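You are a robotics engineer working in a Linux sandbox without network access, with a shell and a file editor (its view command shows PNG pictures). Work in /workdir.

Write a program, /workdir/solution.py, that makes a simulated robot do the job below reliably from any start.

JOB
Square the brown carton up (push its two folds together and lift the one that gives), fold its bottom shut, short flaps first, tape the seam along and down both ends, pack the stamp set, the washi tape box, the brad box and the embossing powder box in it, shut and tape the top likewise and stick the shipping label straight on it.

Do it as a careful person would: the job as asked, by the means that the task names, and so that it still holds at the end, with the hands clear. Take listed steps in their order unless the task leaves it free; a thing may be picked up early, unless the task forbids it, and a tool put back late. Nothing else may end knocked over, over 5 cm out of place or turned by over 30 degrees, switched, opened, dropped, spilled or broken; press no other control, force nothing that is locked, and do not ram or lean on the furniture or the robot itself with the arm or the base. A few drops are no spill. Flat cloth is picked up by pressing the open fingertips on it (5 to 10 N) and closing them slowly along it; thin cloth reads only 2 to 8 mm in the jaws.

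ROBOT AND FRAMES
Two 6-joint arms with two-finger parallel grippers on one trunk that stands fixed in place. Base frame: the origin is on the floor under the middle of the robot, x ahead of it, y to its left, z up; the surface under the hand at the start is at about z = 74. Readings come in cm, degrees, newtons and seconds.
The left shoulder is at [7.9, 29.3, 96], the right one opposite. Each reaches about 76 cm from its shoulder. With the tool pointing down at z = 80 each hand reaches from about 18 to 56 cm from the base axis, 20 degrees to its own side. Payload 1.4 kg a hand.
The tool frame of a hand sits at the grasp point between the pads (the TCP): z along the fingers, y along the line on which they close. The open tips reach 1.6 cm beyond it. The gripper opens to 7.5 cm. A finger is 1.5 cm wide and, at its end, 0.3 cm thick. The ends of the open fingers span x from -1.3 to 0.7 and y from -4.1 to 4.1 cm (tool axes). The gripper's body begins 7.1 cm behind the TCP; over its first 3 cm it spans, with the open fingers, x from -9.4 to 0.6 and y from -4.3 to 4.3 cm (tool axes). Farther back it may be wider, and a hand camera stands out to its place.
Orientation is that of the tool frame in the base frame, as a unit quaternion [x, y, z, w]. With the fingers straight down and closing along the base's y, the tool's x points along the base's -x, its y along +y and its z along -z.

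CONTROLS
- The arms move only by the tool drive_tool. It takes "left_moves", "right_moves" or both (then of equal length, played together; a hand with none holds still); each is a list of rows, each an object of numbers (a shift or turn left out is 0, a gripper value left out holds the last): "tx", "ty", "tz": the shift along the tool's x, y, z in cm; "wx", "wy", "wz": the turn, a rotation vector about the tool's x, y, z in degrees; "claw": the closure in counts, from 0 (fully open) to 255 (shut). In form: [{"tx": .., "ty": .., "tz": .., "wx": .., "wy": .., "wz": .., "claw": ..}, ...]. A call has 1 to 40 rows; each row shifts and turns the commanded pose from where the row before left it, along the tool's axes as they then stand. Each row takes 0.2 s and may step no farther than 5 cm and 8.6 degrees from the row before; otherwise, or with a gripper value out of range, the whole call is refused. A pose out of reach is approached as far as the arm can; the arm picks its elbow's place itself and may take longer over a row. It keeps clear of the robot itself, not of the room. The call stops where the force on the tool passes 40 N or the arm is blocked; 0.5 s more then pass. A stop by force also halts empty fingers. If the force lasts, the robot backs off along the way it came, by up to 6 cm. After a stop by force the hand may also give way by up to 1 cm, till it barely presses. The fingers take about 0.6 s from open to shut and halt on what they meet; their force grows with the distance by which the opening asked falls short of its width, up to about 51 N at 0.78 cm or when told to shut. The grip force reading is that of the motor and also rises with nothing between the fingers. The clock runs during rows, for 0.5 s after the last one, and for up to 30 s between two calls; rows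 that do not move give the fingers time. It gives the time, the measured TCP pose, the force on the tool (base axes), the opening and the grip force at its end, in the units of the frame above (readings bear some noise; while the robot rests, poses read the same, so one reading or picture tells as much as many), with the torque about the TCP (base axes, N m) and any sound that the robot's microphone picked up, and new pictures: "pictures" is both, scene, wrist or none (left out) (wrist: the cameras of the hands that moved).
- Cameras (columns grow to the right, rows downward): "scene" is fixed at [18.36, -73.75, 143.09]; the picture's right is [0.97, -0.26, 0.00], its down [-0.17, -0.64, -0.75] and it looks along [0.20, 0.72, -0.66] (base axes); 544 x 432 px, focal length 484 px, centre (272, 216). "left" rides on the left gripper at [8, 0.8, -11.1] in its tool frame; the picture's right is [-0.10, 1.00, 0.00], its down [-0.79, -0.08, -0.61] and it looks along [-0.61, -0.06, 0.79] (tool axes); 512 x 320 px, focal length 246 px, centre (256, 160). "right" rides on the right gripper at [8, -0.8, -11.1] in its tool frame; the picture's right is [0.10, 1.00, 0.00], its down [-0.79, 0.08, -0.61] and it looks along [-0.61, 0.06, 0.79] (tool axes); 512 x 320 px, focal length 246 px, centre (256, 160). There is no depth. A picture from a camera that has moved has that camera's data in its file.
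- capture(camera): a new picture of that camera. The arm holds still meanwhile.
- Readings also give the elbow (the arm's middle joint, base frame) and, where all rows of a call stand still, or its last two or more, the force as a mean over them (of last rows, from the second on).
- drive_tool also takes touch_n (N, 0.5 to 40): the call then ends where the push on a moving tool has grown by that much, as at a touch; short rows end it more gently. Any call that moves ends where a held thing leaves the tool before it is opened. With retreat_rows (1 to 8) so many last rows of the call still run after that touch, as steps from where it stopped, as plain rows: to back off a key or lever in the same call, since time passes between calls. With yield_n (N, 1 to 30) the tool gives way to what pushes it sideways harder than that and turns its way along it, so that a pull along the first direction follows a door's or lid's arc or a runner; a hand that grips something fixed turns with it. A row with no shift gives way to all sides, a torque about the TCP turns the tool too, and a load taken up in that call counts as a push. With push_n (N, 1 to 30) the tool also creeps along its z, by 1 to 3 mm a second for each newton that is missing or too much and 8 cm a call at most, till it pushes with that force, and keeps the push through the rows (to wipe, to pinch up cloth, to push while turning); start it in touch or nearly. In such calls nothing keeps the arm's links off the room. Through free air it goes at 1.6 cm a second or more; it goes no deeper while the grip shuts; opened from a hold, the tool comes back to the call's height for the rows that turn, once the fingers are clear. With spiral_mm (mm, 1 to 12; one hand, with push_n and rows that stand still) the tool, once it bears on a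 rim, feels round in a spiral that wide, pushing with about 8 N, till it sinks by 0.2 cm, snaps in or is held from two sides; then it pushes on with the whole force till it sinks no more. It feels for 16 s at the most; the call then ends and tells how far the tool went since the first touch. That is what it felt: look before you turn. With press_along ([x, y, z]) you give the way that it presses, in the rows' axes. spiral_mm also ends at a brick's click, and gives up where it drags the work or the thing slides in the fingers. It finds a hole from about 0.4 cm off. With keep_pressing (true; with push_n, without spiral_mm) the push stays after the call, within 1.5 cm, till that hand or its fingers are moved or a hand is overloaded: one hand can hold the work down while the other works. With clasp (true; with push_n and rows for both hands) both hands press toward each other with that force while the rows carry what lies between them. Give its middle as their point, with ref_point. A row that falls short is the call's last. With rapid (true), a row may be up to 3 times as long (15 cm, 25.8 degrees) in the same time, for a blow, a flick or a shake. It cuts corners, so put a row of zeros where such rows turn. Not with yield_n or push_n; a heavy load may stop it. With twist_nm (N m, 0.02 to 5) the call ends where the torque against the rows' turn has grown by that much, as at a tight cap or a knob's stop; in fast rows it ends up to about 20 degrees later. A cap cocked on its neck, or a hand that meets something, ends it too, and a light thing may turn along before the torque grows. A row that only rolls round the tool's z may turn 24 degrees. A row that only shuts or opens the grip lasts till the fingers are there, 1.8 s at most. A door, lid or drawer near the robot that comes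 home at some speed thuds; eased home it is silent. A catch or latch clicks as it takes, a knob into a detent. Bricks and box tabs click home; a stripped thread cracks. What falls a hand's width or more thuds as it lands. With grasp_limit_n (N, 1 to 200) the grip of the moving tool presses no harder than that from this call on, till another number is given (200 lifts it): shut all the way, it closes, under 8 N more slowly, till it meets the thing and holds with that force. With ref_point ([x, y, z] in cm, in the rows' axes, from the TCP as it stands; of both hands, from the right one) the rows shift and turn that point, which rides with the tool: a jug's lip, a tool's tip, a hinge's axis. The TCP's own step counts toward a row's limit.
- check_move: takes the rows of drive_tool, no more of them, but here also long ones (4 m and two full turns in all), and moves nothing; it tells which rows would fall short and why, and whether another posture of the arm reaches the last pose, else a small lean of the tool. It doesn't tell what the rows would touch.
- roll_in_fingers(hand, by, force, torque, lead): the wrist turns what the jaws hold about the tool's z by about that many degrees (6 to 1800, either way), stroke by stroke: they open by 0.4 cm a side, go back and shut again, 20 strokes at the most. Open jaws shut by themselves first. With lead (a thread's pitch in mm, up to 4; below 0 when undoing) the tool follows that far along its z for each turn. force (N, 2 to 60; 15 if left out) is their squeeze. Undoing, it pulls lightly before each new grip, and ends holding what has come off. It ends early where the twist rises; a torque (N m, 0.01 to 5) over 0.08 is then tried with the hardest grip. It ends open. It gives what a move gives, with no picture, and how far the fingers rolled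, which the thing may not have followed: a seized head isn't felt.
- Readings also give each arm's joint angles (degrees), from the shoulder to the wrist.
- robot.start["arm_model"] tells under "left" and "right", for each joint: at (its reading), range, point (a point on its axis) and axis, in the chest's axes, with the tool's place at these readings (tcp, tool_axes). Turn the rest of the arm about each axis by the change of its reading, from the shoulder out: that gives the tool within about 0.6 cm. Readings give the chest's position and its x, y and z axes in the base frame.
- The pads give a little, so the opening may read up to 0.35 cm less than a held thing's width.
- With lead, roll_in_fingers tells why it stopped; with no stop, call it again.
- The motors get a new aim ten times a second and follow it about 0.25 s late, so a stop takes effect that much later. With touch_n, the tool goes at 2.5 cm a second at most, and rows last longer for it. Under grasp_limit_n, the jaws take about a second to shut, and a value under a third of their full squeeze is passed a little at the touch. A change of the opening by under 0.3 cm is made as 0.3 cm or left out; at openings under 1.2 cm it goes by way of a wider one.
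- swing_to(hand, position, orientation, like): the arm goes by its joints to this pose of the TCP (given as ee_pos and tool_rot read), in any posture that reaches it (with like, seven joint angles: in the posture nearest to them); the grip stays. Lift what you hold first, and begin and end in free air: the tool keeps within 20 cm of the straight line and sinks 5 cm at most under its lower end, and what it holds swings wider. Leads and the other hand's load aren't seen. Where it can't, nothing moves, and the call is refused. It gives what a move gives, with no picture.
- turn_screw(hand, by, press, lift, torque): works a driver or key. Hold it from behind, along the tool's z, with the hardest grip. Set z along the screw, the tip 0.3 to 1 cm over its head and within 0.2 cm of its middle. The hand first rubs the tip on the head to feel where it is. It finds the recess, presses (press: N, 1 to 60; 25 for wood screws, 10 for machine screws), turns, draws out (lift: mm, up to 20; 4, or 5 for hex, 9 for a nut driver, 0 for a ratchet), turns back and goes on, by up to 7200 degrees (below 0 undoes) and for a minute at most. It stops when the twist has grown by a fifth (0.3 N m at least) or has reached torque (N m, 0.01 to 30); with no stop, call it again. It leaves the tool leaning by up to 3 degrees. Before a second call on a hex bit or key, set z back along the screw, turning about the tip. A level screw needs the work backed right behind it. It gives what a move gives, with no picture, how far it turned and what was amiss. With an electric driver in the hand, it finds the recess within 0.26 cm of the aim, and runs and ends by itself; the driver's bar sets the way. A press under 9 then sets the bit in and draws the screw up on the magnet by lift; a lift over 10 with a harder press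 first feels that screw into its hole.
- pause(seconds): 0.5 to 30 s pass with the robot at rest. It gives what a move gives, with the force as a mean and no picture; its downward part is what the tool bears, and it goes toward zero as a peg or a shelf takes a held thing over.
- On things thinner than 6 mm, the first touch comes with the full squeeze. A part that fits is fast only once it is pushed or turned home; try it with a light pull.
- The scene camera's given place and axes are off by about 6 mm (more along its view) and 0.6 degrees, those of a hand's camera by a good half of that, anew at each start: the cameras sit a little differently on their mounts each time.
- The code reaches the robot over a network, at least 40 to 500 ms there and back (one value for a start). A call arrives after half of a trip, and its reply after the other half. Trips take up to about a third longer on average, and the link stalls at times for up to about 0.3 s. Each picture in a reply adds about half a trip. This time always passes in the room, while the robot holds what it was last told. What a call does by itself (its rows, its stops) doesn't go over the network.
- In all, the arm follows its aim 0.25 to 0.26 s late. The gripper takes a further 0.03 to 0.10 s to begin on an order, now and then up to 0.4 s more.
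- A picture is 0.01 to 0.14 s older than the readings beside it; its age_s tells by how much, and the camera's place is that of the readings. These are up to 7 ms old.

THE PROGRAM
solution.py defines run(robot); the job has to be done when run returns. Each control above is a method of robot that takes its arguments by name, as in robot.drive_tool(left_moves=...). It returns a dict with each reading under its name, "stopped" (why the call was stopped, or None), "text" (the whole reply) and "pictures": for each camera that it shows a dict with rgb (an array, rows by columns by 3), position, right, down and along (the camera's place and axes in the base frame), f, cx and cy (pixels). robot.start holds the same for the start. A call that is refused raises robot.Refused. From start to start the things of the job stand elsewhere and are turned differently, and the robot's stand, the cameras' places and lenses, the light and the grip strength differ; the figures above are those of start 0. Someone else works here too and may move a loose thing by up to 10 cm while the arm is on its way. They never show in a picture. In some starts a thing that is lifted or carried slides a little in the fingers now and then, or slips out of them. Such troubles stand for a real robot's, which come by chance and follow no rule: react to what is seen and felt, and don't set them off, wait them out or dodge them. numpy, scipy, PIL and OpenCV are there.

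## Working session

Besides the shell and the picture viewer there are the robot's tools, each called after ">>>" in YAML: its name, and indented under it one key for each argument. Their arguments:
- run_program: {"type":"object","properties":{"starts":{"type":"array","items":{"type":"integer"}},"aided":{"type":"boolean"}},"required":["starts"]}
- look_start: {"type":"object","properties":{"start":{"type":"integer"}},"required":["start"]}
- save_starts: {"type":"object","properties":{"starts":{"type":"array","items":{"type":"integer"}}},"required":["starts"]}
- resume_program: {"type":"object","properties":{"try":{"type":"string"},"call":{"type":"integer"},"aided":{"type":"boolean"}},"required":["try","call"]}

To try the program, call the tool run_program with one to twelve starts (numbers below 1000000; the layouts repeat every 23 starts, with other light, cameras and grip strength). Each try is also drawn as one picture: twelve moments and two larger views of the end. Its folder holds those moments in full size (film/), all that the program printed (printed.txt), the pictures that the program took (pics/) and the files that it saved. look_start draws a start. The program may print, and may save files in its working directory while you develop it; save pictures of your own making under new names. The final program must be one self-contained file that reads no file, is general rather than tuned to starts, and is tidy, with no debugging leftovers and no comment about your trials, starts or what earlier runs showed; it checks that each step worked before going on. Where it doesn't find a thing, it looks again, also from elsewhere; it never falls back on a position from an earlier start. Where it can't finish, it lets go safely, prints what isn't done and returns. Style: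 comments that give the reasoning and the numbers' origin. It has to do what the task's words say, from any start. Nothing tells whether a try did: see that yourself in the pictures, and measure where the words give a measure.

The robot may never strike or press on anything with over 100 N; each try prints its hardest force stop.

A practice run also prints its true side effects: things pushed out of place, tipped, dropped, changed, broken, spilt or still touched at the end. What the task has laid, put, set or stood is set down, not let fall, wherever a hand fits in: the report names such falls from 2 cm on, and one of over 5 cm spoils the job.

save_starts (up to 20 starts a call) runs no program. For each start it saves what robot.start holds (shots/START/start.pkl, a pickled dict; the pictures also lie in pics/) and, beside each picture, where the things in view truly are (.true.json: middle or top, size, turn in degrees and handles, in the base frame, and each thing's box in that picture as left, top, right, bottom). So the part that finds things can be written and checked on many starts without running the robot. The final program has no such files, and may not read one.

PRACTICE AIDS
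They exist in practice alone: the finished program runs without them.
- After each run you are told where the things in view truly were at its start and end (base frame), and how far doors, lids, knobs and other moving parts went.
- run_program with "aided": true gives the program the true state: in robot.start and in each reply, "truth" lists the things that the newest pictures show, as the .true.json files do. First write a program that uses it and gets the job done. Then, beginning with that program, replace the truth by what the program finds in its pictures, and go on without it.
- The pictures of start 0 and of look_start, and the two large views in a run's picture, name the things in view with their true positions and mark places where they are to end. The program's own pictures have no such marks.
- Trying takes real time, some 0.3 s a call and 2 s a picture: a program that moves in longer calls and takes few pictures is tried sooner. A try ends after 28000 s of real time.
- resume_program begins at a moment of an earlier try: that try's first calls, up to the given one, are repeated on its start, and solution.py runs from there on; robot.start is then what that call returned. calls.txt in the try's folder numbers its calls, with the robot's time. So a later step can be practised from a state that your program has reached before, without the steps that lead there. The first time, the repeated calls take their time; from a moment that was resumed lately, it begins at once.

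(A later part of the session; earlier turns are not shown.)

```bash
cd /workdir && cat src/g_tape.py
```

```text
# ---------------------------------------------------------------------- taping

# The gun's handle is taken with the camera over the roll: only so can the wrist turn it nose down.
GRIP, HOLD, HANDLE_WIDTH = V(-5.8, -1.7, -0.4), Ry(-20) @ np.diag([1.0, -1.0, -1.0]), 2.1
GUN_WEIGHT, GUN_MIDDLE = 4.5, V(2.5, 0, 0)
GUN_BALLS = np.array([(*p, 2.8) for p in ring(ROLL, 2.3)[::3]] + [(x, -1.8, 0, 1.7) for x in range(-14, -2, 3)]
                     + [(*p, z, 1.3) for p in (ROLLER[:2], (12.5, -2.8), (10.5, -3.5)) for z in (-1.6, 0, 1.6)])
NOSE_DOWN = frame(-X, -Z)  # the gun's axes in the carton's
# The roller's way: y, z over the rim, the gun's lean, and the push along y and downward. The roller's radius
# is 1.2. On the far wall the gun has to lean by over 50 degrees, or its blade meets the rim and cuts.
WALL, TOP, TAIL, NEAR_LEAN, FAR_LEAN = END + 1.2, CARD + 1.5, 5.2, 20, -55
OWN_TAIL = 3.2  # lower down the roller may be on the other strip's tail, and a snap there means no gap
FIRST_HALF = [(-7, 15), (-3.5, 5)]
SECOND_HALF = [(0, -5), (3, -15), (6, -33), (9.5, FAR_LEAN)]
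CUT = [(WALL + 1.5, -5, -45), (WALL + 4.5, -4, -35), (WALL + 4, 5, -25)]
STICK, PRESS = 6, 15  # N: tape takes from about 4 on; the left hand keeps the carton from sliding away under that
BAND = np.linspace(V(10.3, -2, 0.1), V(13.1, -5.9, 0.1), 8)  # the middle of the tape between the roll and the roller
TAPE_WIDTH = 4.8


class TapeWork(CartonWork):
    def __init__(self, robot):
        super().__init__(robot)
        self.gun_home = self.gun_rest = None
        self.hold = HOLD  # the tool's axes in the gun's frame
        self.steer = 0.0  # how far beside the seam the roller is sent, so that it runs on it
        self.strips = 0

    def gun_point(self, point, p, G, push=O):
        """The aim that brings this point of the held gun to p, with the gun's axes G."""
        return Aim(p, G @ self.hold, (point - GRIP) @ self.hold, push)

    def held_gun(self):
        """Its load and its shape in the tool's axes."""
        return (GUN_WEIGHT, (GUN_MIDDLE - GRIP) @ self.hold), np.c_[(GUN_BALLS[:, :3] - GRIP) @ self.hold, GUN_BALLS[:, 3]]

    def bear_gun(self):
        self.right.load, self.right.cargo = self.held_gun()

    # ------------------------------------------------------- the gun on the table

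    def slide_aim(self, place, way):
        back, pitch = way
        p, G = self.gun.on_table(place)
        return Aim(p + G @ V(-back, *GRIP[1:]), G @ Ry(-pitch) @ DOWN, O)

    def plan_slide(self, start, goal):
        def rate(way):
            aims = [self.slide_aim(place, way) for place in (start, goal)]
            return self.rate(self.right, aims + [backed(aim, 10) for aim in aims], self.obstacles(self.gun)[1:], (), 5)

        return best(itertools.product((7.5, 10, 12.5), (0, 15, -10, 30)), rate, 3)

    def slide_gun(self, goal):
        arm, start = self.right, self.gun.place()
        way, rating = self.plan_slide(start, goal)
        if rating < -0.5:
            raise Trouble("the tape gun is out of reach")
        self.seize(arm, self.gun, lambda place: self.slide_aim(place, way), 5.5, HANDLE_WIDTH)
        self.move({arm: [self.slide_aim(start + share * (goal - start), way) for share in (0.33, 0.67, 1)]}, 1, 3)
        self.settle(arm, within=0.6)
        self.gun.p, self.gun.R = self.gun.on_table(goal)
        self.let_go(arm, 5)
        self.watch(self.gun, arm)

    def lift_aims(self, place, tip):
        """The gun would sag in the jaws if lifted flat, so it is first tipped up on the rim of its roll."""
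        p, G = self.gun.on_table(place)
        rim = ROLL + V(0, 4.9, -2.8)
        aims = [self.gun_point(rim, p + G @ rim, G @ Rx(-angle)) for angle in (0, tip)]
        return aims + [aims[1].moved(9 * Z)]

    def plan_lift(self, place):
        def rate(tip):
            aims = self.lift_aims(place, tip)
            rating = self.rate(self.right, aims + [backed(aims[0], 10)], self.obstacles(self.gun)[1:], (), 5)
            return rating * min(1, tip / 60)**2

        return best((70, 60, 45), rate, 2.6)

    def stage_gun(self):
        """Slide it aside, out of the carton's way, and turn it till the wrist can take it."""
        self.watch(self.gun, self.right)
        start = self.gun.place()
        if self.gun_home is None:
            self.gun_home = start
        roll = self.gun.on_table(self.gun_home)[0] + Rz(self.gun_home[2]) @ ROLL
        boxes, trial = self.obstacles(self.gun)[1:] + STAND, make_things()["tape gun"]

        def rate(place):
            trial.p, trial.R = trial.on_table(place)
            balls = np.c_[trial.p + GUN_BALLS[:, :3] @ trial.R.T, GUN_BALLS[:, 3]]
            rating = min(self.plan_lift(place)[1], 1 + clearance(balls, boxes))
            return min(rating, self.plan_slide(start, place)[1], self.plan_slide(self.gun_home, place)[1]) \
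                if rating > 0 else rating

        # The table is only known to reach as far as the handle lay, 6 cm beyond the roll's middle.
        options = sorted(itertools.product(range(0, -17, -4), (-6, -3, 0, 3), range(10, 71, 5)),
                         key=lambda o: -o[0] / 2 + 2 * o[1] + o[2] / 5)
        places = [V(*(roll + V(dx, dy, 0) - Rz(self.gun_home[2] + a) @ ROLL)[:2], self.gun_home[2] + a)
                  for dx, dy, a in options if roll[0] + dx > self.near_edge + 3]
        goal, rating = best(places, rate, 2.6)
        self.note("stage", start, goal, rating)
        if rating < 0:
            raise Trouble("no place from which to take the tape gun")
        self.slide_gun(goal)

    def restore_gun(self):
        for _ in range(3):
            self.watch(self.gun, self.right)
            off = self.gun.place() - self.gun_home
            if norm(off[:2]) < 2 and abs(wrap(off[2])) < 10:
                return
            self.slide_gun(self.gun.place() - V(*off[:2], wrap(off[2])))
        raise Trouble("the tape gun is not back in its place")

    def take_gun(self):
        arm = self.right
        self.watch(self.gun, arm)
        if self.plan_lift(self.gun.place())[1] < 0.5:
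            self.stage_gun()
        tip = self.plan_lift(self.gun.place())[0]
        self.seize(arm, self.gun, lambda place: self.lift_aims(place, tip)[0], 5.5, HANDLE_WIDTH)
        _, tipped, up = self.lift_aims(self.gun.place(), tip)
        self.move({arm: tipped}, swing=4)
        self.bear_gun()
        self.gun_rest, self.gun.p, self.put_back = self.gun.place(), None, self.lay_gun_down
        self.move({arm: up}, step=1.5)

    def lay_gun_down(self):
        arm = self.right
        flat, tipped, up = self.lift_aims(self.gun_rest, self.plan_lift(self.gun_rest)[0])
        if arm.width > HANDLE_WIDTH / 2:
            self.go({arm: up}, pace=0.7)
            self.move({arm: tipped}, step=1)
            arm.load = None
            self.move({arm: flat}, swing=4)
        self.gun.p, self.gun.R = self.gun.on_table(self.gun_rest)
        self.hold = HOLD
        self.let_go(arm, 5.5)

    # -------------------------------------------------------- the gun in the hand

    def measure_gun(self, views):
        """The gun turns in the jaws at times, and the roller has to keep within 1.4 cm of the seam.

        The band of tape is found in the same pictures as the carton, so the camera's own error cancels.
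        """
        p, R = self.right.pose()
        across, angles = np.arange(-3.9, 4, 0.2), np.arange(-25, 25, 0.25)
        inside = np.abs(across) < TAPE_WIDTH / 2
        points = p + np.array([(BAND[:, None] + across[:, None] * Z - GRIP) @ (R @ HOLD.T @ Ry(a)).T for a in angles])
        scores = sum(view.shows("tape", points).mean(1) @ np.where(inside, 1, -1.5) for view in views) / inside.sum()
        if scores.max() < 0.4:
            raise Trouble("cannot see how the tape gun sits in the hand")
        angle = angles[scores > 0.85 * scores.max()].mean()
        self.hold = Ry(-angle) @ HOLD
        self.bear_gun()
        self.note("gun", angle, scores.max(), len(views))
        if abs(angle) > 12:
            raise Trouble("the tape gun has turned in the jaws")

    def gun_aim(self, carton, y, z, lean, along=0.0, down=0.0):
        G = carton.R
        return self.gun_point(ROLLER, carton.p + G @ V(0, y, HEIGHT / 2 + z), G @ Rx(lean) @ NOSE_DOWN, G @ V(0, along, -down))

    @staticmethod
    def press_aim(carton, way, up=0.0, force=0.0):
        """The left fingertips on the top, at x and y, the hand swung, laid over and rolled so far."""
        x, y, swing, lean, roll = way
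        return Aim(carton.p + carton.R @ V(x, y, HEIGHT / 2 + CARD + up),
                   carton.R @ Rz(-swing) @ Rx(-lean) @ Rz(-roll) @ DOWN,
                   V(0.6, 0, 1.6) if roll > 45 else V(-0.3, 0.3, 1.6), -force * Z)

    def plan_taping(self, carton):
        """The left hand first holds both flaps ahead of the gun, then the far one beside the gun's way."""
        shut = carton.folded(0, 90, 90)
        boxes, left, right = self.obstacles(self.carton), self.left, self.right
        top = [(y, TOP, lean, 1, STICK) for y, lean in FIRST_HALF[-1:] + SECOND_HALF[1::2]]
        keys = [(-WALL - 2.5, -TAIL, NEAR_LEAN), (-WALL, -TAIL, NEAR_LEAN, STICK), *top, (WALL, -TAIL, FAR_LEAN, -STICK), *CUT[1:]]
        near, far = ([self.gun_aim(shut, *key) for key in part] for part in (keys[:3], keys[2:]))
        with as_if_holding(right, *self.held_gun()):
            ratings = [self.rate(right, near + far[1:], boxes, (), HANDLE_WIDTH)]
            if ratings[0] < 0:
                return None, ratings[0]

            def rate(way, guns, width, force):
                aims = [self.press_aim(shut, way, *key) for key in ((0,), (0, force), (6.5 if width else 3,))]
                rating = self.rate(left, aims, boxes, shut.boxes(), width)
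                widths = {left: width / 2, right: HANDLE_WIDTH}
                return min(rating, *(2 * self.apart({left: aims[0], right: gun}, widths) - 1 for gun in guns)) \
                    if rating > 0 else rating

            ahead = best([(0, 6, 0, lean, 90) for lean in (40, 48, 32, 56)], lambda way: rate(way, near, 7, PRESS), 2.5)
            beside = best([(5.6, y, swing, lean, roll) for y in (6, 8.5) for lean in (77, 68, 55) for roll in (90, 15)
                           for swing in (40, 50, 30, 20)], lambda way: rate(way, far, 0, PRESS), 2)
        return (ahead[0], beside[0]), min(*ratings, ahead[1], beside[1])

    def roll(self, *keys, step=0.5):
        """Move the roller through these keys; gives the y and z that it has got to."""
        carton, aside = self.carton, (0, 0, 0.7, -0.7)[self.strips % 4]
        aims = [self.gun_aim(carton, *key) for key in keys]
        self.move({self.right: [aim.moved((self.steer + aside) * carton.R[:, 0], aim.push) for aim in aims]}, step=step, swing=3)
        x, y, z = carton.R.T @ (self.right.point() - carton.p) - HEIGHT / 2 * Z
        self.steer = np.clip(self.steer - 0.6 * (x - aside), -1, 1)
        self.note("roll", keys[-1], V(x, y, z))
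        return y, z

    def roll_along(self, keys, y, z):
        """Along the top, from the height that the roller has been found at, so that it presses as much as told."""
        for goal, lean in keys:
            if goal > y:
                y, z = self.roll((goal, min(z, TOP + 0.5), lean, 1, STICK))
        return z

    def roll_up(self):
        """Up the near wall. The arm is soft, so the wall is felt for and the roller pressed down only past the rim."""
        wall = self.roll((-WALL, -TAIL, NEAR_LEAN), (-WALL, -TAIL, NEAR_LEAN, 4))[0]
        if abs(wall + WALL) > 2.5:
            raise Trouble("the roller missed the carton's end")
        for force in STICK + V(0, 1, 2):
            self.roll((wall, -TAIL, NEAR_LEAN, force))
            if "rip" in self.heard:
                break
        else:
            raise Trouble("the tape does not take")
        self.roll((wall, -OWN_TAIL, NEAR_LEAN, force, -1))
        self.heard = []
        self.roll((wall, -1, NEAR_LEAN, force, -1), (wall, -0.5, NEAR_LEAN, 4, -1))
        for height in np.arange(0.2, 4, 0.6):
            y, z = self.roll((wall, height, NEAR_LEAN, 3, -0.5))
            if y > wall + 1.5 and z > 0.8:
                return self.roll_along(FIRST_HALF, *self.roll((y, TOP, NEAR_LEAN, 0, STICK)))
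        raise Trouble("the roller does not get over the rim")

    def roll_down(self, top):
        """Over the far rim till the roller drops, and only well below it hard against the wall, or it would jump back up."""
        top = self.roll_along(SECOND_HALF, -END, top)
        for ahead in np.arange(10, 15, 0.7):
            wall, z = self.roll((ahead, top, FAR_LEAN, 0.5, 3), step=0.3)
            if z < top - 0.9:
                break
        else:
            raise Trouble("the roller does not find the far rim")
        for down in np.arange(2.5, 7, 0.6):
            wall, z = self.roll((wall, top - down, FAR_LEAN, -1.5, 0.5), step=0.3)
            if z < top - 2.6:
                break
        else:
            raise Trouble("the roller does not get down the far end")
        before = len(self.heard)
        self.roll((wall, z, FAR_LEAN, -STICK, 1), (wall, -OWN_TAIL, FAR_LEAN, -STICK, 1), step=0.3)
        whole = "snap" not in self.heard and "rip" in self.heard[before:] and self.heard.count("rip") >= 8
        self.note("heard", self.heard)
        self.roll((wall, -TAIL, FAR_LEAN, -STICK, 1), step=0.3)
        return whole

    def lay_strip(self):
        """Up the near end, along the seam, down the far end. Tape rips as it comes off the roll, and snaps at a gap."""
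        left, right = self.arms
        waiting = [self.gun_aim(self.carton, -WALL - gap, z, NEAR_LEAN) for z in (1, -2, -5) for gap in (6, 4.5)]
        self.go({right: best(waiting, lambda aim: self.rate(right, [aim], self.obstacles(), (), HANDLE_WIDTH), 2.5)[0]}, pace=0.7)
        points = np.vstack([self.carton.corners()[::3], np.tile(right.point(), (12, 1))])
        views = sum((self.peer(left, points, 30, 46, unit(self.carton.R @ V(0, -slant, -1)), 0.2) for slant in (0.2, 0.7)), [])
        self.measure_gun(self.watch_carton(left, views=views))
        carton = self.carton
        ways, rating = self.plan_taping(carton)
        if rating < -0.5:
            raise Trouble("no room for the tape gun")
        ahead, beside = ways

        def press(way, *keys):
            self.move({left: [self.press_aim(carton, way, *key) for key in keys]}, step=0.8)
            self.note("press", carton.R.T @ (left.point() - left.aim.p))

        self.go({left: self.press_aim(carton, ahead, 8)}, {left: 7})
        self.check_carton()
        self.watched, self.doubts = [], [carton.folded(0, 54, 54), carton.folded(0, 90, 90)]
        press(ahead, (6.5,), (3, 3), (0, 9), (0, PRESS))
        if left.point()[2] > left.aim.p[2] + 1.8:
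            raise Trouble("the long flaps do not lie down")
        self.grip({left: 3.5})
        carton.flaps[0, ::2], self.heard, self.steer = 90, [], 0
        self.move({right: [self.gun_aim(carton, -WALL - gap, -TAIL, NEAR_LEAN) for gap in (4, 2.5)]})
        self.settle(right)
        top = self.roll_up()
        press(ahead, (0,), (4,))
        self.go({left: self.press_aim(carton, beside, 3)}, {left: 0})
        press(beside, (0,), (0, PRESS))
        whole = self.roll_down(top)
        self.roll(*CUT)
        press(beside, (0,), (3,))
        self.park(left)
        if not whole:
            raise Trouble("the tape did not stick all the way")

    def bare_spots(self, views, path, normal):
        """How many points of a line on the carton look like the bare card beside it in every picture that has them."""
        carton, differences = self.carton, []
        for view in views:
            points = carton.p + (path[:, None] + np.outer((-4.2, -3.6, -1.2, -0.6, 0.6, 1.2, 3.6, 4.2), X)) @ carton.R.T
            pixels = view.project(points)
            if unit(view.eye[0] - points.mean((0, 1))) @ carton.R @ normal > 0.2:
                shade = np.log(view.rgb[view.index(pixels)] + 4.0)
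                beside = [np.linalg.norm(shade[:, 2:6].mean(1) - side.mean(1), axis=1) for side in (shade[:, :2], shade[:, 6:])]
                differences.append(np.where(view.sees(pixels).all(1), np.min(beside, axis=0), -1))
        self.note("bare", normal, *[str(np.round(10 * d).astype(int)) for d in differences])
        most = np.max(differences + [np.full(len(path), -1)], axis=0)
        return ((0 <= most) & (most < 0.17)).sum()

    def check_tape(self):
        """Look at the seam and at both ends."""
        carton = self.carton
        ends = {arm: V(0, arm.sign * END, HEIGHT / 2) - np.outer((1, 2, 3, 4), Z) for arm in self.arms}
        views = sum((self.peer(arm, carton.p + ends[arm] @ carton.R.T, 22, 44, unit(carton.R @ V(0, -arm.sign, -1)), 0.3)
                     for arm in self.arms), [])
        views += self.watch_carton(*self.arms)
        bare = self.bare_spots(views, V(0, 0, HEIGHT / 2 + CARD) + np.outer(np.arange(-9, 10), Y), Z)
        if bare + sum(self.bare_spots(views, ends[arm], arm.sign * Y) for arm in self.arms) > 1:
            raise Trouble("there is a gap in the tape")

    def tape(self):
        self.bring(lambda carton: self.plan_taping(carton)[1], (35, 28, 42, 20), V(43, -18))
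        self.take_gun()
        try:
            self.lay_strip()
            self.lay_gun_down()
            self.check_tape()
        except Trouble:
            self.strips += 1
            raise
        self.strips = 0
```

```bash
cd /workdir && cat src/h_pack.py src/i_job.py src/dev.py exp/common.py exp/full.py
```

```text
# --------------------------------------------------------------------- packing

# For each box: its place in the carton, and the grip (pitch, and how far off its middle) with which the hand
# fits in. The low ones go under the near short flap and the far end stays empty, so both flaps can bend deep.
SLOTS = dict(zip(GOODS, (((2.7, -5.3), (10, 2)), ((-2.9, 1.2), (0, -1)), ((-3.0, -5.9), (18, 0)), ((2.9, 2.6), (-2, -2)))))
SIDE_TILT = 13  # the hand leans to the middle, clear of the long flaps


class PackWork(TapeWork):
    def __init__(self, robot):
        super().__init__(robot)
        self.lifted = []  # the boxes that have been held over the carton
        self.label_stage = "on the feeder"

    @staticmethod
    def box_aim(thing, p, R, way):
        """The fingers 1.9 cm deep on the box's long sides; the jaws straighten a box that lies askew in them."""
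        pitch, along, turned = way
        I = R @ Rz(turned)
        return Aim(p + R @ V(along * np.sign(cos(turned)), 0, thing.height - 0.3), I @ Ry(pitch) @ DOWN, O)

    def rate_grip(self, arm, thing, place, way):
        aim = self.box_aim(thing, *thing.on_table(place), way)
        return self.rate(arm, [aim, backed(aim, 3), backed(aim, 10), aim.moved(7 * Z)], self.obstacles(thing)[1:], (), 6.8)

    def slot_aims(self, carton, thing):
        """From above the flaps down to the floor."""
        (x, y), grip = SLOTS[thing.name]
        length, width, height = thing.solids[0][1]
        z = CARD - HEIGHT / 2 + height / 2 * cos(SIDE_TILT) + width / 2 * sin(SIDE_TILT)
        tilt = np.sign(x) * SIDE_TILT
        return [self.box_aim(thing, carton.p + carton.R @ V(x * across, y * along, z + up), carton.R @ Ry(-lean) @ Rz(90), (*grip, 0))
                for across, along, up, lean in ((0.1, 0.7, 17.5, 22), (0.2, 0.85, 11, 4 + tilt / 3), (1, 1, 5, tilt), (1, 1, 0, tilt))]

    def rate_packing(self, carton):
        """Best where the right hand reaches in and a hand's width is left between the carton and the boxes."""
        goods = [self.things[name] for name in GOODS]
        aims = [aim for thing in goods for aim in self.slot_aims(carton, thing)]
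        waiting = [box for thing in goods if thing.p is not None for box in thing.boxes()]
        return min(self.rate(self.right, aims, self.obstacles(self.carton)[1:], (), 5),
                   max(clearance(carton.balls(), waiting) / 4 - 0.5, 0.1))

    def pick(self, arm, thing, way):
        self.seize(arm, thing, lambda place: self.box_aim(thing, *thing.on_table(place), way), 6.8, thing.solids[0][1][1])
        p, R = arm.aim.pose()
        arm.cargo = np.c_[(thing.boxes()[0].corners() - p) @ R, np.full(8, 0.3)]
        self.put_back = functools.partial(self.set_down, arm, thing, arm.aim, thing.place())
        self.move({arm: arm.aim.moved(7 * Z)})

    def set_down(self, arm, thing, aim, place):
        if arm.width > 1.5:
            self.go({arm: aim.moved(7 * Z)}, but=[thing])
            self.move({arm: aim.moved(1.5 * Z)})
            self.settle(arm)
            self.move({arm: aim.moved(-0.3 * Z)}, step=0.6)
            thing.p, thing.R = thing.on_table(place)
        self.let_go(arm, 6.5)

    def plan_direct(self, thing, place):
        ways = [(*SLOTS[thing.name][1], turned) for turned in (0, 180)]
        return best(ways, lambda way: self.rate_grip(self.right, thing, place, way), 3)

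    def grips(self, thing, place):
        """The good ways for either hand to take a box, each with its rating."""
        arms = [arm for arm in self.arms if norm((place - shoulder(arm.sign))[:2]) < 68]
        grips = [(arm, (-pitch, 0, turned + skew)) for skew in (0, 15, -15, 28, -28) for pitch in (0, 15, 30, -15, 45, -30)
                 for turned in (0, 180) for arm in arms]
        for arm, way in grips:
            rating = self.rate_grip(arm, thing, place, way) - abs(wrap(way[2], 180)) / 25
            if rating > -0.3:
                yield arm, way, rating

    def relay(self, thing):
        """Set a box down where the right hand can take it the way it has to go in; False if there is no way to."""
        start, boxes = thing.place(), self.obstacles(thing)[1:] + STAND
        grips = sorted(self.grips(thing, start), key=lambda g: -min(g[2], 2.5))[:8]
        spots = [V(x, y, TABLE + 2) for x in np.arange(self.near_edge + 5, 58, 2.5) for y in np.arange(-44, start[1] + 12, 2.5)]
        spots = [p for p in spots if grips and clearance(V(*p, 6)[None], boxes) > 0]
        spots.sort(key=lambda p: norm(p[:2] - start[:2]))
        goals = [place for p in spots for place in (V(*p[:2], yaw) for yaw in range(-90, 90, 30))
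                 if self.plan_direct(thing, place)[1] > 2]

        def rate(option):
            (arm, way, rating), goal, turned = option
            return min(rating + 1, self.rate_grip(arm, thing, goal, (way[0], 0, turned)))

        option, rating = best(itertools.product(grips, goals, (0, 180)), rate, 2.2)
        self.note("relay", thing, start, len(goals), len(grips), option and (option[0][0].side, option[0][1:], option[1:]), rating)
        if rating < 0:
            return False
        (arm, way, _), goal, turned = option
        self.park(self.other(arm))
        self.pick(arm, thing, way)
        self.set_down(arm, thing, self.box_aim(thing, *thing.on_table(goal), (way[0], 0, turned)), goal)
        return True

    @staticmethod
    def pull_aim(arm, thing, shift, way, share, up=0.0, force=0.0):
        """The back of the shut fingertips on a box's top, near its trailing edge so that it does not tip."""
        pitch, swing, roll = way
        room = np.array(thing.solids[0][1][:2]) / 2 - 1.2
        p = thing.p + thing.height * Z - unit(shift) * (room / (np.abs(unit(shift) @ thing.R)[:2] + 1e-6)).min()
        out = Rz(math.degrees(math.atan2(*(thing.p - shoulder(arm.sign))[1::-1])) + swing)
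        return Aim(p + share * shift + up * Z, out @ Ry(-pitch) @ Rz(roll) @ DOWN, TIP,
                   force * (0.5 * min(share, 1) * unit(shift) - Z))

    def rate_spot(self, thing, place):
        """By the best grip there; a place that is only nearer to the middle of the hands' reach is worth a little, too."""
        nearer = (norm(thing.p[:2] - (35, -5)) - norm(place[:2] - (35, -5))) / 20
        return max(nearer, best(self.grips(thing, place), lambda grip: grip[2], 2.5)[1])

    def make_room(self):
        """Slide the box that is nearest to the carton farther off."""
        balls = self.carton.balls()

        def gap(thing, place):
            return clearance(balls, [Box(*thing.on_table(place), thing.solids[0][1])])

        goods = [self.things[name] for name in GOODS if self.things[name].p is not None]
        if goods:
            thing = min(goods, key=lambda thing: gap(thing, thing.place()))
            self.watch(thing, self.left)
            self.pull(thing, lambda place: min(self.rate_spot(thing, place), (gap(thing, place) - gap(thing, thing.place())) / 3))

    def pull(self, thing, worth):
        """Slide a box under a fingertip to a place that is worth more."""
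        start, boxes = thing.place(), self.obstacles(thing)[1:]
        corners = np.c_[thing.boxes()[0].corners(), np.zeros(8)]
        gap = min(1, clearance(corners, boxes) - 0.2)

        def hand(option):
            shift, arm, way = option
            return self.rate(arm, [self.pull_aim(arm, thing, shift, way, *key) for key in ((0, 0, 4), (1, 0, 4), (0, 6), (1, 6))], boxes)

        def plan(shift):
            goal = start + shift
            if goal[0] < self.near_edge + 5 or min(clearance(corners + k * V(*shift, 0), boxes) for k in (0.3, 0.6, 1)) < gap:
                return None, -9
            ways = itertools.product([shift], self.arms, itertools.product((25, 40, 55, 65), (0, 30, -30), (90, -90)))
            option, rating = best(ways, hand, 2.5)
            return option, min(rating, worth(goal)) if rating > 0 else rating

        shifts = [Rz(angle) @ V(far, 0, 0) for far in (6, 10, 14) for angle in (180, 150, 210, 120, 240, 90, 270, 60, 300, 30, 330, 0)]
        option, rating = best(map(plan, shifts), lambda plan: plan[1], 2.2)[0]
        self.note("pull", thing, start, option and (option[0], option[1].side, option[2]), rating)
        if rating < 0:
            raise Trouble("the %s is out of reach" % thing.name)
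        shift, arm, way = option

        def aim(*key):
            return self.pull_aim(arm, thing, shift, way, *key)

        self.park(self.other(arm))
        self.go({arm: aim(0, 6)}, {arm: 0})
        self.confirm(thing, arm)
        self.move({arm: aim(0, 1.5)})
        self.settle(arm)
        self.move({arm: [aim(0), aim(0, 0, 4), aim(0.2, 0, 4), aim(1, 0, 4), aim(1)]}, step=0.7)
        self.move({arm: aim(1, 6)})
        thing.p = thing.p + shift

    def fetch(self, thing):
        """Get a box into the right hand."""
        for _ in range(6):
            self.watch(thing, min(self.arms, key=lambda a: norm(shoulder(a.sign) - thing.p)))
            way, rating = self.plan_direct(thing, thing.place())
            if rating > 0.8:
                self.park(self.left)
                return self.pick(self.right, thing, way)
            if not self.relay(thing):
                self.pull(thing, functools.partial(self.rate_spot, thing))
        raise Trouble("the right hand cannot take the " + thing.name)

    def lower(self, thing):
        """Set the box on the carton's floor; if it lands on a neighbour or a flap, try a little beside."""
        arm, carton = self.right, self.carton
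        above, entry, hover, floor = self.slot_aims(carton, thing)
        self.go({arm: above}, but=[thing])
        self.check_carton()
        self.lifted.append(thing)
        self.settle(arm)
        self.move({arm: entry}, step=1.2)
        for aside in np.sign(SLOTS[thing.name][0][0]) * V(0, 0.6, -0.6, 1.1):
            self.move({arm: hover.moved(aside * carton.R[:, 0])}, step=1.2)
            self.settle(arm, within=0.3)
            self.move({arm: floor.moved(aside * carton.R[:, 0])}, step=0.8)
            self.note("slot", thing, carton.R.T @ (arm.point() - arm.aim.p))
            if arm.point()[2] < floor.p[2] + 1.2:
                break
        else:
            self.move({arm: [hover, entry, above]}, step=1.5)
            raise Trouble("the %s does not go down" % thing.name)
        arm.cargo, self.put_back = arm.cargo[:0], None
        self.grip({arm: arm.width + 1.1})
        self.move({arm: [hover, entry, above]}, step=1.5)

    def in_carton(self, thing):
        """Whether a third of the box's top, at least, shows through the carton's opening."""
        carton = self.carton
        grid = np.array(list(itertools.product(np.arange(-6.5, 7, 0.5), np.arange(-9.5, 10, 0.5), [3 - HEIGHT / 2])))
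        points = carton.p + grid @ carton.R.T
        for attempt in range(4):
            for view in self.peer(self.right, points[::40], 28, 42, lean=0.25) if attempt else self.look(self.right):
                shown = view.shows(thing.name, points) & ~carton.hides(view.eye[0], points, -1)
                self.note("inside", thing, shown.sum() / 4)
                if shown.sum() / 4 > 10:
                    return True
        return False

    def pack(self, thing):
        self.know_carton()
        if thing not in self.lifted or not self.in_carton(thing):
            self.bring(self.rate_packing, (15, 5, 25), V(40, -20), 0)
            self.fetch(thing)
            self.lower(thing)
            if not self.in_carton(thing):
                raise Trouble("the %s is not in the carton" % thing.name)
        thing.p = None

    # ------------------------------------------------------------------ labelling

    @staticmethod
    def label_aim(p, R, x, z, pitch):
        """The fingers one above the other, pointing along the label."""
        return Aim(p + R @ V(x, 0, z), R @ Ry(-pitch) @ Rz(-90) @ DOWN, O)

    def laying_aims(self, carton):
        """The label hangs from the fingers, so its far end lands first and the hand backs away as it sinks."""
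        top, R = carton.p + (HEIGHT / 2 + CARD) * Z, carton.R @ Rz(-90)
        return [self.label_aim(top, R, x, z, 55) for x, z in ((-2.5, 13), (-2.5, 9), (-3, 7), (-4, 5), (-5, 3), (-5.5, 1.6))]

    @staticmethod
    def dab_aim(carton, x, y, up=0.0, force=0.0):
        return Aim(carton.p + carton.R @ V(x, y, HEIGHT / 2 + CARD + up), carton.R @ Ry(-28) @ Rx(10) @ DOWN, TIP, -force * Z)

    def rate_labelling(self, carton):
        boxes, aims = self.obstacles(self.carton), self.laying_aims(carton)
        return min(self.rate(self.left, aims[::5] + [aims[-1].moved(4 * carton.R[:, 1])], boxes),
                   self.rate(self.right, [self.dab_aim(carton, *key) for key in ((0, -12, 6), (2.5, 4.5), (-2.5, -4.5))], boxes))

    def peel_label(self):
        """Pinch the edge that stands off the feeder, and draw the label off its backing."""
        left, label = self.left, self.label
        self.watch(label, left)

        def pinch(back, up=0.0):
            R = label.R if label.R[0, 0] > 0 else label.R @ Rz(180)
            return self.label_aim(label.p, R, -5.7 - back, 0.4 + up, 62)

        self.go({left: pinch(7, 3.5)}, {left: 3})
        if self.look(left)[0].shows("white", label.p + (CUBE * (9, 6, 0)) @ label.R.T).mean() < 0.5:
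            raise Trouble("the label is not where it was")
        self.move({left: pinch(3, 0.6)})
        self.settle(left)
        self.move({left: pinch(0)}, step=0.8)
        self.settle(left)
        self.grip({left: 0})
        self.move({left: [pinch(3, 1.5), pinch(8, 5), pinch(12, 12)]}, step=0.8)
        self.note("peeled", left.width)
        self.label_stage = "in the hand"
        left.cargo = np.array([(0, 0, z, 4) for z in (4, 8)], float)

    def lay_label(self):
        """It sticks to the lower finger too, so the right hand pins it while the left one lets go."""
        left, right, carton = self.left, self.right, self.carton
        aims = self.laying_aims(carton)
        self.go({left: aims[0].moved(3 * Z), right: self.dab_aim(carton, 0, -14, 6)}, {right: 0}, pace=0.6)
        self.check_carton()
        left.cargo = left.cargo[:0]
        self.move({left: aims[0]})
        self.settle(left)
        self.note("hanging")
        self.move({left: aims[1:]}, step=0.7)
        self.note("laid")
        self.move({right: [self.dab_aim(carton, 0, 0, *key) for key in ((4,), (0,), (0, 10))]}, step=1)
        self.grip({left: 1.2})
        self.label_stage = "on the carton"
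        self.move({left: [aims[-1].moved(4 * carton.R[:, 1]), aims[-1].moved(8 * carton.R[:, 1] + 5 * Z)]}, step=0.8)
        self.move({right: [self.dab_aim(carton, 0, 0), self.dab_aim(carton, 0, 0, 3)]})
        self.park(left)

    def stick_label(self):
        if self.label_stage == "on the feeder":
            self.bring(self.rate_labelling, (25, 15, 35), V(40, -14))
            self.peel_label()
        if self.label_stage == "in the hand":
            self.watched or self.watch_carton(self.right)
            self.lay_label()
        # Wiping would drag the carton along, so the label is dabbed down.
        for x, y in ((0, 4.3), (2.3, 4.3), (2.3, -4.3), (-2.3, -4.3), (-2.3, 4.3)):
            self.move({self.right: [self.dab_aim(self.carton, x, y, *key) for key in ((3,), (0,), (0, 7), (0,), (3,))]}, step=1.5)
        self.park(self.right)


# --------------------------------------------------------------------- the job


class Job(PackWork):
    def rate_flaps(self, carton):
        rating = self.rate_deep(carton)
        for plan in (self.plan_shorts, self.plan_longs):
            rating = min(rating, plan(carton)[1]) if rating > 0 else rating
        return rating

    def measure_flaps(self):
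        """The angles of the upper flaps: the long ones, and the short ones unless those hide them."""
        views, flaps = self.know_carton(), self.carton.flaps[0]
        for k in (0, 2, 1, 3):
            if k % 2 == 0 or flaps[::2].max() < 30:
                flaps[k] = flap_angle(self.carton, views, k)
        self.note("flaps", flaps)
        return flaps[::2], flaps[1::2]

    def shut(self, deepest):
        """Fold the upper end's flaps, the short ones first. Unless these rest at 83 degrees, the long ones jam on them."""
        self.bring(self.rate_flaps, (15, 25, 5), V(41, -14))
        longs, shorts = self.measure_flaps()
        if longs.max() < 30:
            if shorts.min() < 35:
                self.fold_pair(self.plan_shorts(self.carton))
                if self.measure_flaps()[1].min() < 30:
                    raise Trouble("a short flap has not been folded")
            self.bend_shorts(deepest, 20)
            if self.measure_flaps()[1].min() < 72:
                raise Trouble("a short flap springs back too far")
        self.fold_pair(self.plan_longs(self.carton))
        if self.measure_flaps()[0].min() < 30:
            raise Trouble("a long flap has not been folded")

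    def turn_over(self):
        """Name the other end the one in hand; upend() then brings it up."""
        self.carton.R = self.carton.R @ Ry(180)
        self.carton.flaps = self.carton.flaps[::-1, [2, 1, 0, 3]]

    def open_wide(self):
        self.bring(lambda carton: min(self.rate_packing(carton), self.plan_shorts(carton, 40)[1]), (15, 5, 25), V(40, -20))
        self.spread_shorts()
        if self.measure_flaps()[1].max() > -12:
            raise Trouble("the short flaps do not stay spread")

    def retry(self, step, times=4):
        """Run a step, which begins by seeing how things stand, again if it goes wrong."""
        last = None
        for attempt in range(times):
            try:
                if last:
                    self.recover()
                if isinstance(last, NoRoom):
                    self.make_room()
                return step()
            except Trouble as trouble:
                if attempt == times - 1:
                    raise
                print("Trying again:", trouble)
                last = trouble

    def steps(self):
        # At the top the short flaps cannot be bent as deep: the boxes lie under them.
        return [("seen", self.survey), ("staged", self.stage_gun), ("square", self.square_up), ("up", self.upend),
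                ("shut1", lambda: self.shut(155)), ("taped1", self.tape), ("flip", self.turn_over), ("over", self.upend),
                ("spread", self.open_wide), *[(name[:5], functools.partial(self.pack, self.things[name])) for name in GOODS],
                ("shut2", lambda: self.shut(142)), ("taped2", self.tape), ("restored", self.restore_gun),
                ("labelled", self.stick_label)]

# ------------------------------------------------------------------ dev only
import pickle, base64, zlib, traceback, time
np.set_printoptions(precision=2, suppress=True, linewidth=200)
RESUME = None
import builtins
LOG = open('log.txt', 'w', buffering=1)
def print(*a, **k): builtins.print(*a, file=LOG, **k)
CAL = None

def enc(o, memo):
    if isinstance(o, Spy): return ('__spy__',)
    if isinstance(o, (list, tuple)) and not hasattr(o, '_fields'): return type(o)(enc(x, memo) for x in o)
    if isinstance(o, dict): return ('__dict__', [(enc(k, memo), enc(v, memo)) for k, v in o.items()])
    if type(o).__name__ in globals() and globals()[type(o).__name__] is type(o) and hasattr(o, '__dict__'):
        if id(o) in memo: return ('__ref__', id(o))
        memo[id(o)] = 1
        return ('__obj__', id(o), type(o).__name__, enc({k: v for k, v in o.__dict__.items() if not k.startswith('_')}, memo))
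    return o

def dec(o, memo, spy):
    if isinstance(o, tuple) and len(o) and isinstance(o[0], str):
        if o[0] == '__spy__': return spy
        if o[0] == '__dict__': return {dec(k, memo, spy): dec(v, memo, spy) for k, v in o[1]}
        if o[0] == '__ref__': return memo[o[1]]
        if o[0] == '__obj__':
            memo[o[1]] = x = object.__new__(globals()[o[2]]); x.__dict__.update(dec(o[3], memo, spy)); return x
    if isinstance(o, (list, tuple)): return type(o)(dec(x, memo, spy) for x in o)
    if isinstance(o, dict): return {k: dec(v, memo, spy) for k, v in o.items()}
    return o

class Spy:
    def __init__(s, robot):
        s.r = robot; s.start = robot.start; s.Refused = robot.Refused; s.n = 0; s.truth = {}; s.marks = {}; s.log = []; s.last = {}
        s.take(robot.start, 'start')
    def take(s, r, tag):
        if 'left_ee_pos' in r: s.last = {k: v for k, v in r.items() if k not in ('pictures', 'truth', 'text')}
        for t in r.get('truth') or []: s.truth[t['name']] = t
        if r.get('pictures'):
            pics = {k: dict(v, rgb=cv2.imencode('.png', v['rgb'])[1]) for k, v in r['pictures'].items()}
            s.log.append(dict(n=s.n, tag=tag, pictures=pics, truth=r.get('truth'), last=s.last))
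        if r.get('stopped') or 'short' in r.get('text', '') or 'sound' in r.get('text', '') or 'heard' in r.get('text', ''):
            print('   >>#%d' % s.n, [l[:230] for l in r['text'].split('\n') if not l.startswith(('left_', 'right_', 'chest', 'time_s', 'right joints', 'left joints', 'pictures', 'stops so'))])
        return r
    def __getattr__(s, name):
        f = getattr(s.r, name)
        def call(**k):
            r = f(**k); s.n += 1
            return s.take(r, k.get('camera', name))
        return call
    def mark(s, name, state):
        s.marks[name] = zlib.compress(pickle.dumps(dict(n=s.n, truth=s.truth, last=s.last, state=enc(state, {}))))
        print('MARK', name, s.n, 't', s.last.get('time_s'))
    def resume(s):
        d = pickle.loads(zlib.decompress(base64.b64decode(RESUME))); s.n, s.truth, s.last = d['n'], d['truth'], d['last']
        return dec(d['state'], {}, s)
    def save(s):
        pickle.dump(s.marks, open('marks.pkl', 'wb')); pickle.dump(s.log, open('log.pkl', 'wb'))

def tell(b, *arms, tag=''):
    for a in arms or b.arms:
        print('#%d' % b.robot.n, tag, a.side[0], 'aim', np.round(a.aim.p, 1), 'err', a.point() - a.aim.p, np.round(rotvec(a.pose()[1] @ a.aim.R.T), 1), 'push', np.round(a.push(), 1), 'w', a.width, 'q', np.round(a.q).astype(int))

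def snap(b, *cams):
    for c in cams: b.robot.capture(camera=c)

def angles(b, *cams):
    snap(b, *cams); T = b.robot.truth
    print('#%d   ang' % b.robot.n, ' '.join(f"{''.join(w[0] for w in n.split()[2:])}={t['now']:.0f}" for n, t in sorted(T.items()) if 'now' in t and not n.endswith(('back wall', 'left wall'))), [v for k, v in T.get('brown carton', {}).items() if k in ('centre', 'yaw', 'tilt')])

def run(robot):
    spy = Spy(robot); b = None
    try:
        b = spy.resume() if RESUME else begin(spy)
        main(b)
    except Exception:
        print(traceback.format_exc()[-700:]); builtins.print('FAILED', b.done, traceback.format_exc()[-90:])
        for c in ('scene', 'left', 'right'): robot.capture(camera=c)
    finally:
        pass
        spy.save()

def fmt(a):
    if isinstance(a,Carton): return 'C(%.1f,%.1f,%.1f s%.0f)'%(*a.p[:2],heading(a.R),a.shear)
    if isinstance(a,Thing): return a.name[:5]
    if isinstance(a,(float,np.floating)): return '%.2g'%a if abs(a)<1 else '%.1f'%a
    if isinstance(a,np.ndarray): return '['+' '.join('%.1f'%x for x in a.ravel())+']'
    if isinstance(a,(tuple,list)): return '('+' '.join(map(fmt,a))+')'
    return str(a)
def truth_line(b):
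    T=b.robot.truth
    if 'brown carton left wall' not in T or 'brown carton right wall' not in T: return ''
    l,r=[V(*T['brown carton %s wall'%s]['centre']) for s in SIDES]; y=(l-r)*np.sign((l-r)[1]); m=(l+r)/2
    A=lambda n:'%.0f'%T['brown carton '+n]['now'] if 'brown carton '+n in T else '?'
    return 'true(%.1f,%.1f,%.1f,%.1f) s%s'%(*m,np.degrees(np.arctan2(-y[0],y[1])),A('right wall'))+''.join(' %s:'%e[0]+'/'.join(A('%s %s flap'%(w,e)) for w in ('left','right','front','back')) for e in ('bottom','top'))
class Dev(Job):
    def recover(s):
        s.fails=getattr(s,'fails',0)+1; builtins.print('recover in',s.steps()[s.done][0],'#',s.robot.n)
        if s.fails>FAILS: raise RuntimeError('too many failures')
        Job.recover(s)
    def note(s,tag,*a):
        extra=''
        if tag in ('lift','up','over','carried','shorts','flat') and FILM: snap(s,'scene','left')
        if tag in QUIET: return
        if tag in ('roll','press') and ROLLS: snap(s,*ROLLS); extra=truth_line(s)
        if tag=='pair' and PAIR: snap(s,'scene'); extra=truth_line(s)
        if tag in ('watch','shear','lift','up','over','carried','shorts','flat'): extra=truth_line(s)
        if tag=='gun':
            t=s.robot.truth.get('red tape gun'); T=s.robot.truth
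            if t and 'brown carton left wall' in T and 'brown carton right wall' in T:
                G=s.right.pose()[1]@s.hold.T; hx=unit(V(*t['centre'])-V(*t['handles'][0])); rl=V(*t['centre'])+G@ROLLER+14.15*(hx@G[:,2])*G[:,2]
                l,r=[V(*T['brown carton %s wall'%k]['centre']) for k in SIDES]; y=unit((l-r)*np.sign((l-r)[1])); c=s.carton
                extra='lateral error %.2f'%((rl-(l+r)/2)@np.cross(y,Z)-(s.right.point()-c.p)@c.R[:,0])
        if tag=='flaps': extra=truth_line(s)
        if tag in ('peeled','hanging','laid'): snap(s,'scene','left','right')
        print('#%d'%s.robot.n,tag,*map(fmt,a),extra)
TIMES=4; FAILS=5; FILM=False; PAIR=False; ROLLS=(); QUIET=('pair',)
def begin(spy):
    b=Dev(spy); b.done=0; return b
def steps(b,last=None,first=None):
    if first: b.done=[n for n,_ in b.steps()].index(first)
    for name,step in b.steps()[b.done:]:
        t=time.time(); c=time.process_time(); b.retry(step,TIMES); b.done+=1; print('   real %.0f s cpu %.0f'%(time.time()-t,time.process_time()-c),end=' '); b.robot.mark(name,b)
        if name==last: break
QUIET=('pair','roll','press','heard','bare','ways','touch','flat','check','lift','up','confirm')
def main(b):
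    steps(b)
```

```bash
cd /workdir && cat tools/out.sh; cat tools/pics.py | head -40; tools/out.sh 87:5 200 | head -70
```

```text
#!/bin/bash
d=$(ls -d /workdir/runs/* | tail -1); [ -n "$1" ] && d=$(ls -d /workdir/runs/$(printf %03d $((10#${1%%:*})))_start$([[ $1 == *:* ]] && echo ${1##*:} || echo "*") | tail -1)
grep -v "^[ .]*$" $d/log.txt | cut -c1-${2:-190}
# pics.py run cols scale call[:cam] ...   (pictures by call number from log.pkl)
import sys,glob,pickle,cv2,numpy as np
r=sys.argv[1].split(':'); L=pickle.load(open(glob.glob(f'/workdir/runs/{int(r[0]):03d}_start'+(r[1] if len(r)>1 else '*')+'/log.pkl')[0],'rb'))
cols=int(sys.argv[2]); s=float(sys.argv[3]); ims=[]
if len(sys.argv)==4: print(' '.join('%d%s'%(e['n'],k[0]) for e in L for k in e['pictures'])); sys.exit()
for a in sys.argv[4:]:
    n,*c=a.split(':'); lo,hi=(n.split('-')*2)[:2]
    for e in L:
        for k,p in e['pictures'].items():
            if int(lo)<=e['n']<=int(hi) and (not c or k[0] in c[0]):
                i=cv2.imdecode(p['rgb'],1)[...,::-1]; i=cv2.resize(i,None,fx=s,fy=s,interpolation=cv2.INTER_CUBIC if s>1 else cv2.INTER_AREA).copy()
                cv2.putText(i,'%d %s'%(e['n'],k),(3,12),0,.42,(0,255,255),1); ims.append(i)
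h=max(i.shape[0] for i in ims); w=max(i.shape[1] for i in ims); M=np.zeros(((len(ims)+cols-1)//cols*h,cols*w,3),'u1')
for k,i in enumerate(ims): r,c=divmod(k,cols); M[r*h:r*h+i.shape[0],c*w:c*w+i.shape[1]]=i
cv2.imwrite('/workdir/v/a.png',M)
#53 leaflet [68.5 -27.8 74.0] -0.14 0.53 
   real 75 s cpu 23 MARK seen 53 t 97.1
#56 stage [48.1 -57.2 9.9] [48.4 -63.8 19.9] 3.1 
#61 seize tape  2.2 [0.1 -0.1 0.2] 
   real 15 s cpu 0 MARK staged 67 t 133.7
#72 watch C(43.2,-27.9,0.2 s2) 0.46 [0.0 0.0 0.0 0.0] true(42.5,-27.8,74.6,-0.0) s2 b:0/-0/0/0 t:0/-0/0/0
#88 watch C(37.8,-27.7,-2.0 s2) 0.41 [0.0 0.0 0.0 0.0] true(39.9,-27.7,74.6,14.4) s2 b:0/-0/0/0 t:0/-0/0/0
#101 watch C(37.6,-27.8,-1.5 s2) 0.38 [0.0 0.0 0.0 0.0] true(39.8,-27.8,74.6,15.3) s2 b:0/-0/0/0 t:0/-0/0/0
#117 watch C(37.4,-27.8,-1.5 s2) 0.39 [0.0 0.0 0.0 0.0] true(39.7,-27.8,74.6,15.6) s2 b:0/-0/0/0 t:0/-0/0/0
#132 watch C(37.2,-27.9,-2.1 s2) 0.43 [0.0 0.0 0.0 0.0] true(39.6,-27.8,74.6,15.8) s2 b:0/-0/0/0 t:0/-0/0/0
#148 watch C(37.0,-27.8,-3.2 s2) 0.36 [0.0 0.0 0.0 0.0] true(39.6,-27.8,74.6,15.8) s2 b:0/-0/0/0 t:0/-0/0/0
#164 watch C(37.1,-27.9,-3.4 s2) 0.41 [0.0 0.0 0.0 0.0] true(39.7,-27.8,74.6,15.6) s2 b:0/-0/0/0 t:0/-0/0/0
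Trying again: the carton does not stay square
#180 watch C(36.9,-28.0,-3.3 s2) 0.4 [0.0 0.0 0.0 0.0] true(39.6,-27.8,74.6,16.1) s2 b:0/-0/0/0 t:0/-0/0/0
#196 watch C(37.0,-27.7,-2.9 s2) 0.38 [0.0 0.0 0.0 0.0] true(39.6,-27.8,74.6,16.1) s2 b:0/-0/0/0 t:0/-0/0/0
#211 watch C(36.8,-27.9,-3.2 s2) 0.42 [0.0 0.0 0.0 0.0] true(39.6,-27.8,74.6,16.1) s2 b:0/-0/0/0 t:0/-0/0/0
#226 watch C(36.8,-27.9,-3.6 s2) 0.41 [0.0 0.0 0.0 0.0] true(39.6,-27.8,74.6,15.8) s2 b:0/-0/0/0 t:0/-0/0/0
#240 watch C(37.0,-27.8,-3.6 s2) 0.42 [0.0 0.0 0.0 0.0] true(39.6,-27.8,74.6,15.8) s2 b:0/-0/0/0 t:0/-0/0/0
#255 watch C(37.1,-27.6,-4.0 s2) 0.32 [0.0 0.0 0.0 0.0] true(39.6,-27.8,74.6,15.8) s2 b:0/-0/0/0 t:0/-0/0/0
#269 watch C(37.0,-27.9,-3.2 s2) 0.44 [0.0 0.0 0.0 0.0] true(36.1,-27.7,74.6,-3.4) s2 b:0/0/0/0 t:0/-0/0/0
Trying again: the carton does not stay square
#286 watch C(36.8,-27.9,-3.6 s2) 0.39 [0.0 0.0 0.0 0.0] true(36.1,-27.7,74.6,-3.4) s2 b:0/0/0/0 t:0/-0/0/0
#301 watch C(36.7,-28.0,-3.1 s2) 0.42 [0.0 0.0 0.0 0.0] true(36.1,-27.7,74.6,-3.4) s2 b:0/0/0/0 t:0/-0/0/0
#315 watch C(36.9,-27.8,-3.6 s2) 0.41 [0.0 0.0 0.0 0.0] true(36.1,-27.7,74.6,-3.4) s2 b:0/0/0/0 t:0/-0/0/0
#330 watch C(36.9,-27.6,-4.4 s2) 0.44 [0.0 0.0 0.0 0.0] true(36.1,-27.7,74.6,-3.7) s2 b:0/0/0/0 t:0/-0/0/0
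#344 watch C(36.8,-27.8,-4.1 s2) 0.36 [0.0 0.0 0.0 0.0] true(36.1,-27.7,74.6,-3.7) s2 b:0/0/0/0 t:0/-0/0/0
#359 watch C(36.7,-27.9,-4.6 s2) 0.37 [0.0 0.0 0.0 0.0] true(36.1,-27.7,74.6,-3.7) s2 b:0/0/0/0 t:0/-0/0/0
#374 watch C(36.9,-27.6,-3.9 s2) 0.28 [0.0 0.0 0.0 0.0] true(36.0,-27.7,74.6,-3.1) s2 b:0/0/0/0 t:0/-0/0/0
Trying again: the carton does not stay square
#391 watch C(36.7,-27.9,-3.6 s2) 0.46 [0.0 0.0 0.0 0.0] true(36.0,-27.7,74.6,-2.9) s2 b:0/0/0/0 t:0/-0/0/0
#407 watch C(36.7,-27.9,-2.8 s2) 0.38 [0.0 0.0 0.0 0.0] true(36.0,-27.7,74.6,-2.6) s2 b:0/0/0/0 t:0/-0/0/0
   >>#417 ['stopped in row 4 (left hand): the force on the tool passed its limit at 40 N (the readings are from after the stop); the commanded pose is now the measured one']
", line 1443, in square
    self.move(self.both(aim, (2, 5, 0, 0, 4), (2, 15, 0, 0, 4)), step=0.4)
    ~~~~~~~~~^^^^^^^^^^^^^^^^^^^^^^^^^^^^^^^^^^^^^^^^^^^^^^^^^^^^^^^^^^^^^
  File "solution.py", line 384, in move
    self.send(commands, claws, **options)
    ~~~~~~~~~^^^^^^^^^^^^^^^^^^^^^^^^^^^^
  File "solution.py", line 348, in send
    self.play(poses, claws, **options)
    ~~~~~~~~~^^^^^^^^^^^^^^^^^^^^^^^^^
  File "solution.py", line 368, in play
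    raise Stopped(reply["stopped"] or "a pose is out of reach")
<run_path>.Stopped: stopped in row 4 (left hand): the force on the tool passed its limit at 40 N (the readings are from after the stop); the commanded pose is now the measured one
```

```bash
cd /workdir && python tools/pics.py 87:5 3 1 | cut -c1-600; sed -n 72,104p runs/087_start5/calls.txt | cut -c1-160; ls runs/087_start5 runs/087_start5/film
```

```text
0s 0r 0l 2s 5l 7l 9l 11l 13l 15l 17l 19l 21l 23l 25l 27l 30r 32r 34r 36r 38r 40r 42r 44r 46r 48r 50r 52r 55r 56s 58r 66r 67s 69l 71r 72s 74s 75l 76r 85l 87r 88s 90s 91l 92r 98l 100r 101s 103s 104l 105r 114l 116r 117s 119s 120l 121r 129l 131r 132s 134s 135l 136r 145l 147r 148s 150s 151l 152r 161l 163r 164s 166s 167l 168r 177l 179r 180s 182s 183l 184r 193l 195r 196s 198s 199l 200r 208l 210r 211s 213s 214l 215r 223l 225r 226s 228s 229l 230r 237l 239r 240s 242s 243l 244r 252l 254r 255s 257s 258l 259r 266l 268r 269s 271s 272l 273r 283l 285r 286s 288s 289l 290r 298l 300r 301s 303s 304l 305r 312l 314
72 145.0 s capture
73 151.5 s drive_tool
74 151.7 s capture
75 152.0 s capture
76 152.3 s capture
77 156.1 s drive_tool
78 157.0 s drive_tool
79 157.9 s drive_tool
80 158.8 s drive_tool
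81 160.7 s drive_tool
82 164.3 s drive_tool
83 165.8 s drive_tool
84 167.9 s drive_tool
85 168.1 s capture
86 170.5 s drive_tool
87 170.7 s capture
88 170.9 s capture
89 176.7 s drive_tool
90 176.9 s capture
91 177.2 s capture
92 177.5 s capture
93 181.3 s drive_tool
94 183.3 s drive_tool
95 185.4 s drive_tool
96 186.9 s drive_tool
97 189.4 s drive_tool
98 189.6 s capture
99 192.0 s drive_tool
100 192.2 s capture
101 192.5 s capture
102 198.5 s drive_tool
103 198.7 s capture
104 198.9 s capture
runs/087_start5:
calls.txt
film
film.png
log.pkl
log.txt
marks.pkl
pics
printed.txt
solution.py

runs/087_start5/film:
00_0s.png
01_80s.png
02_161s.png
03_217s.png
04_324s.png
05_404s.png
06_474s.png
07_546s.png
08_615s.png
09_645s.png
10_698s.png
11_717s.png
```

```bash
cd /workdir && python tools/pics.py 87:5 3 0.8 74-76 88 90-92 101 103
```

```text
(no output)
```

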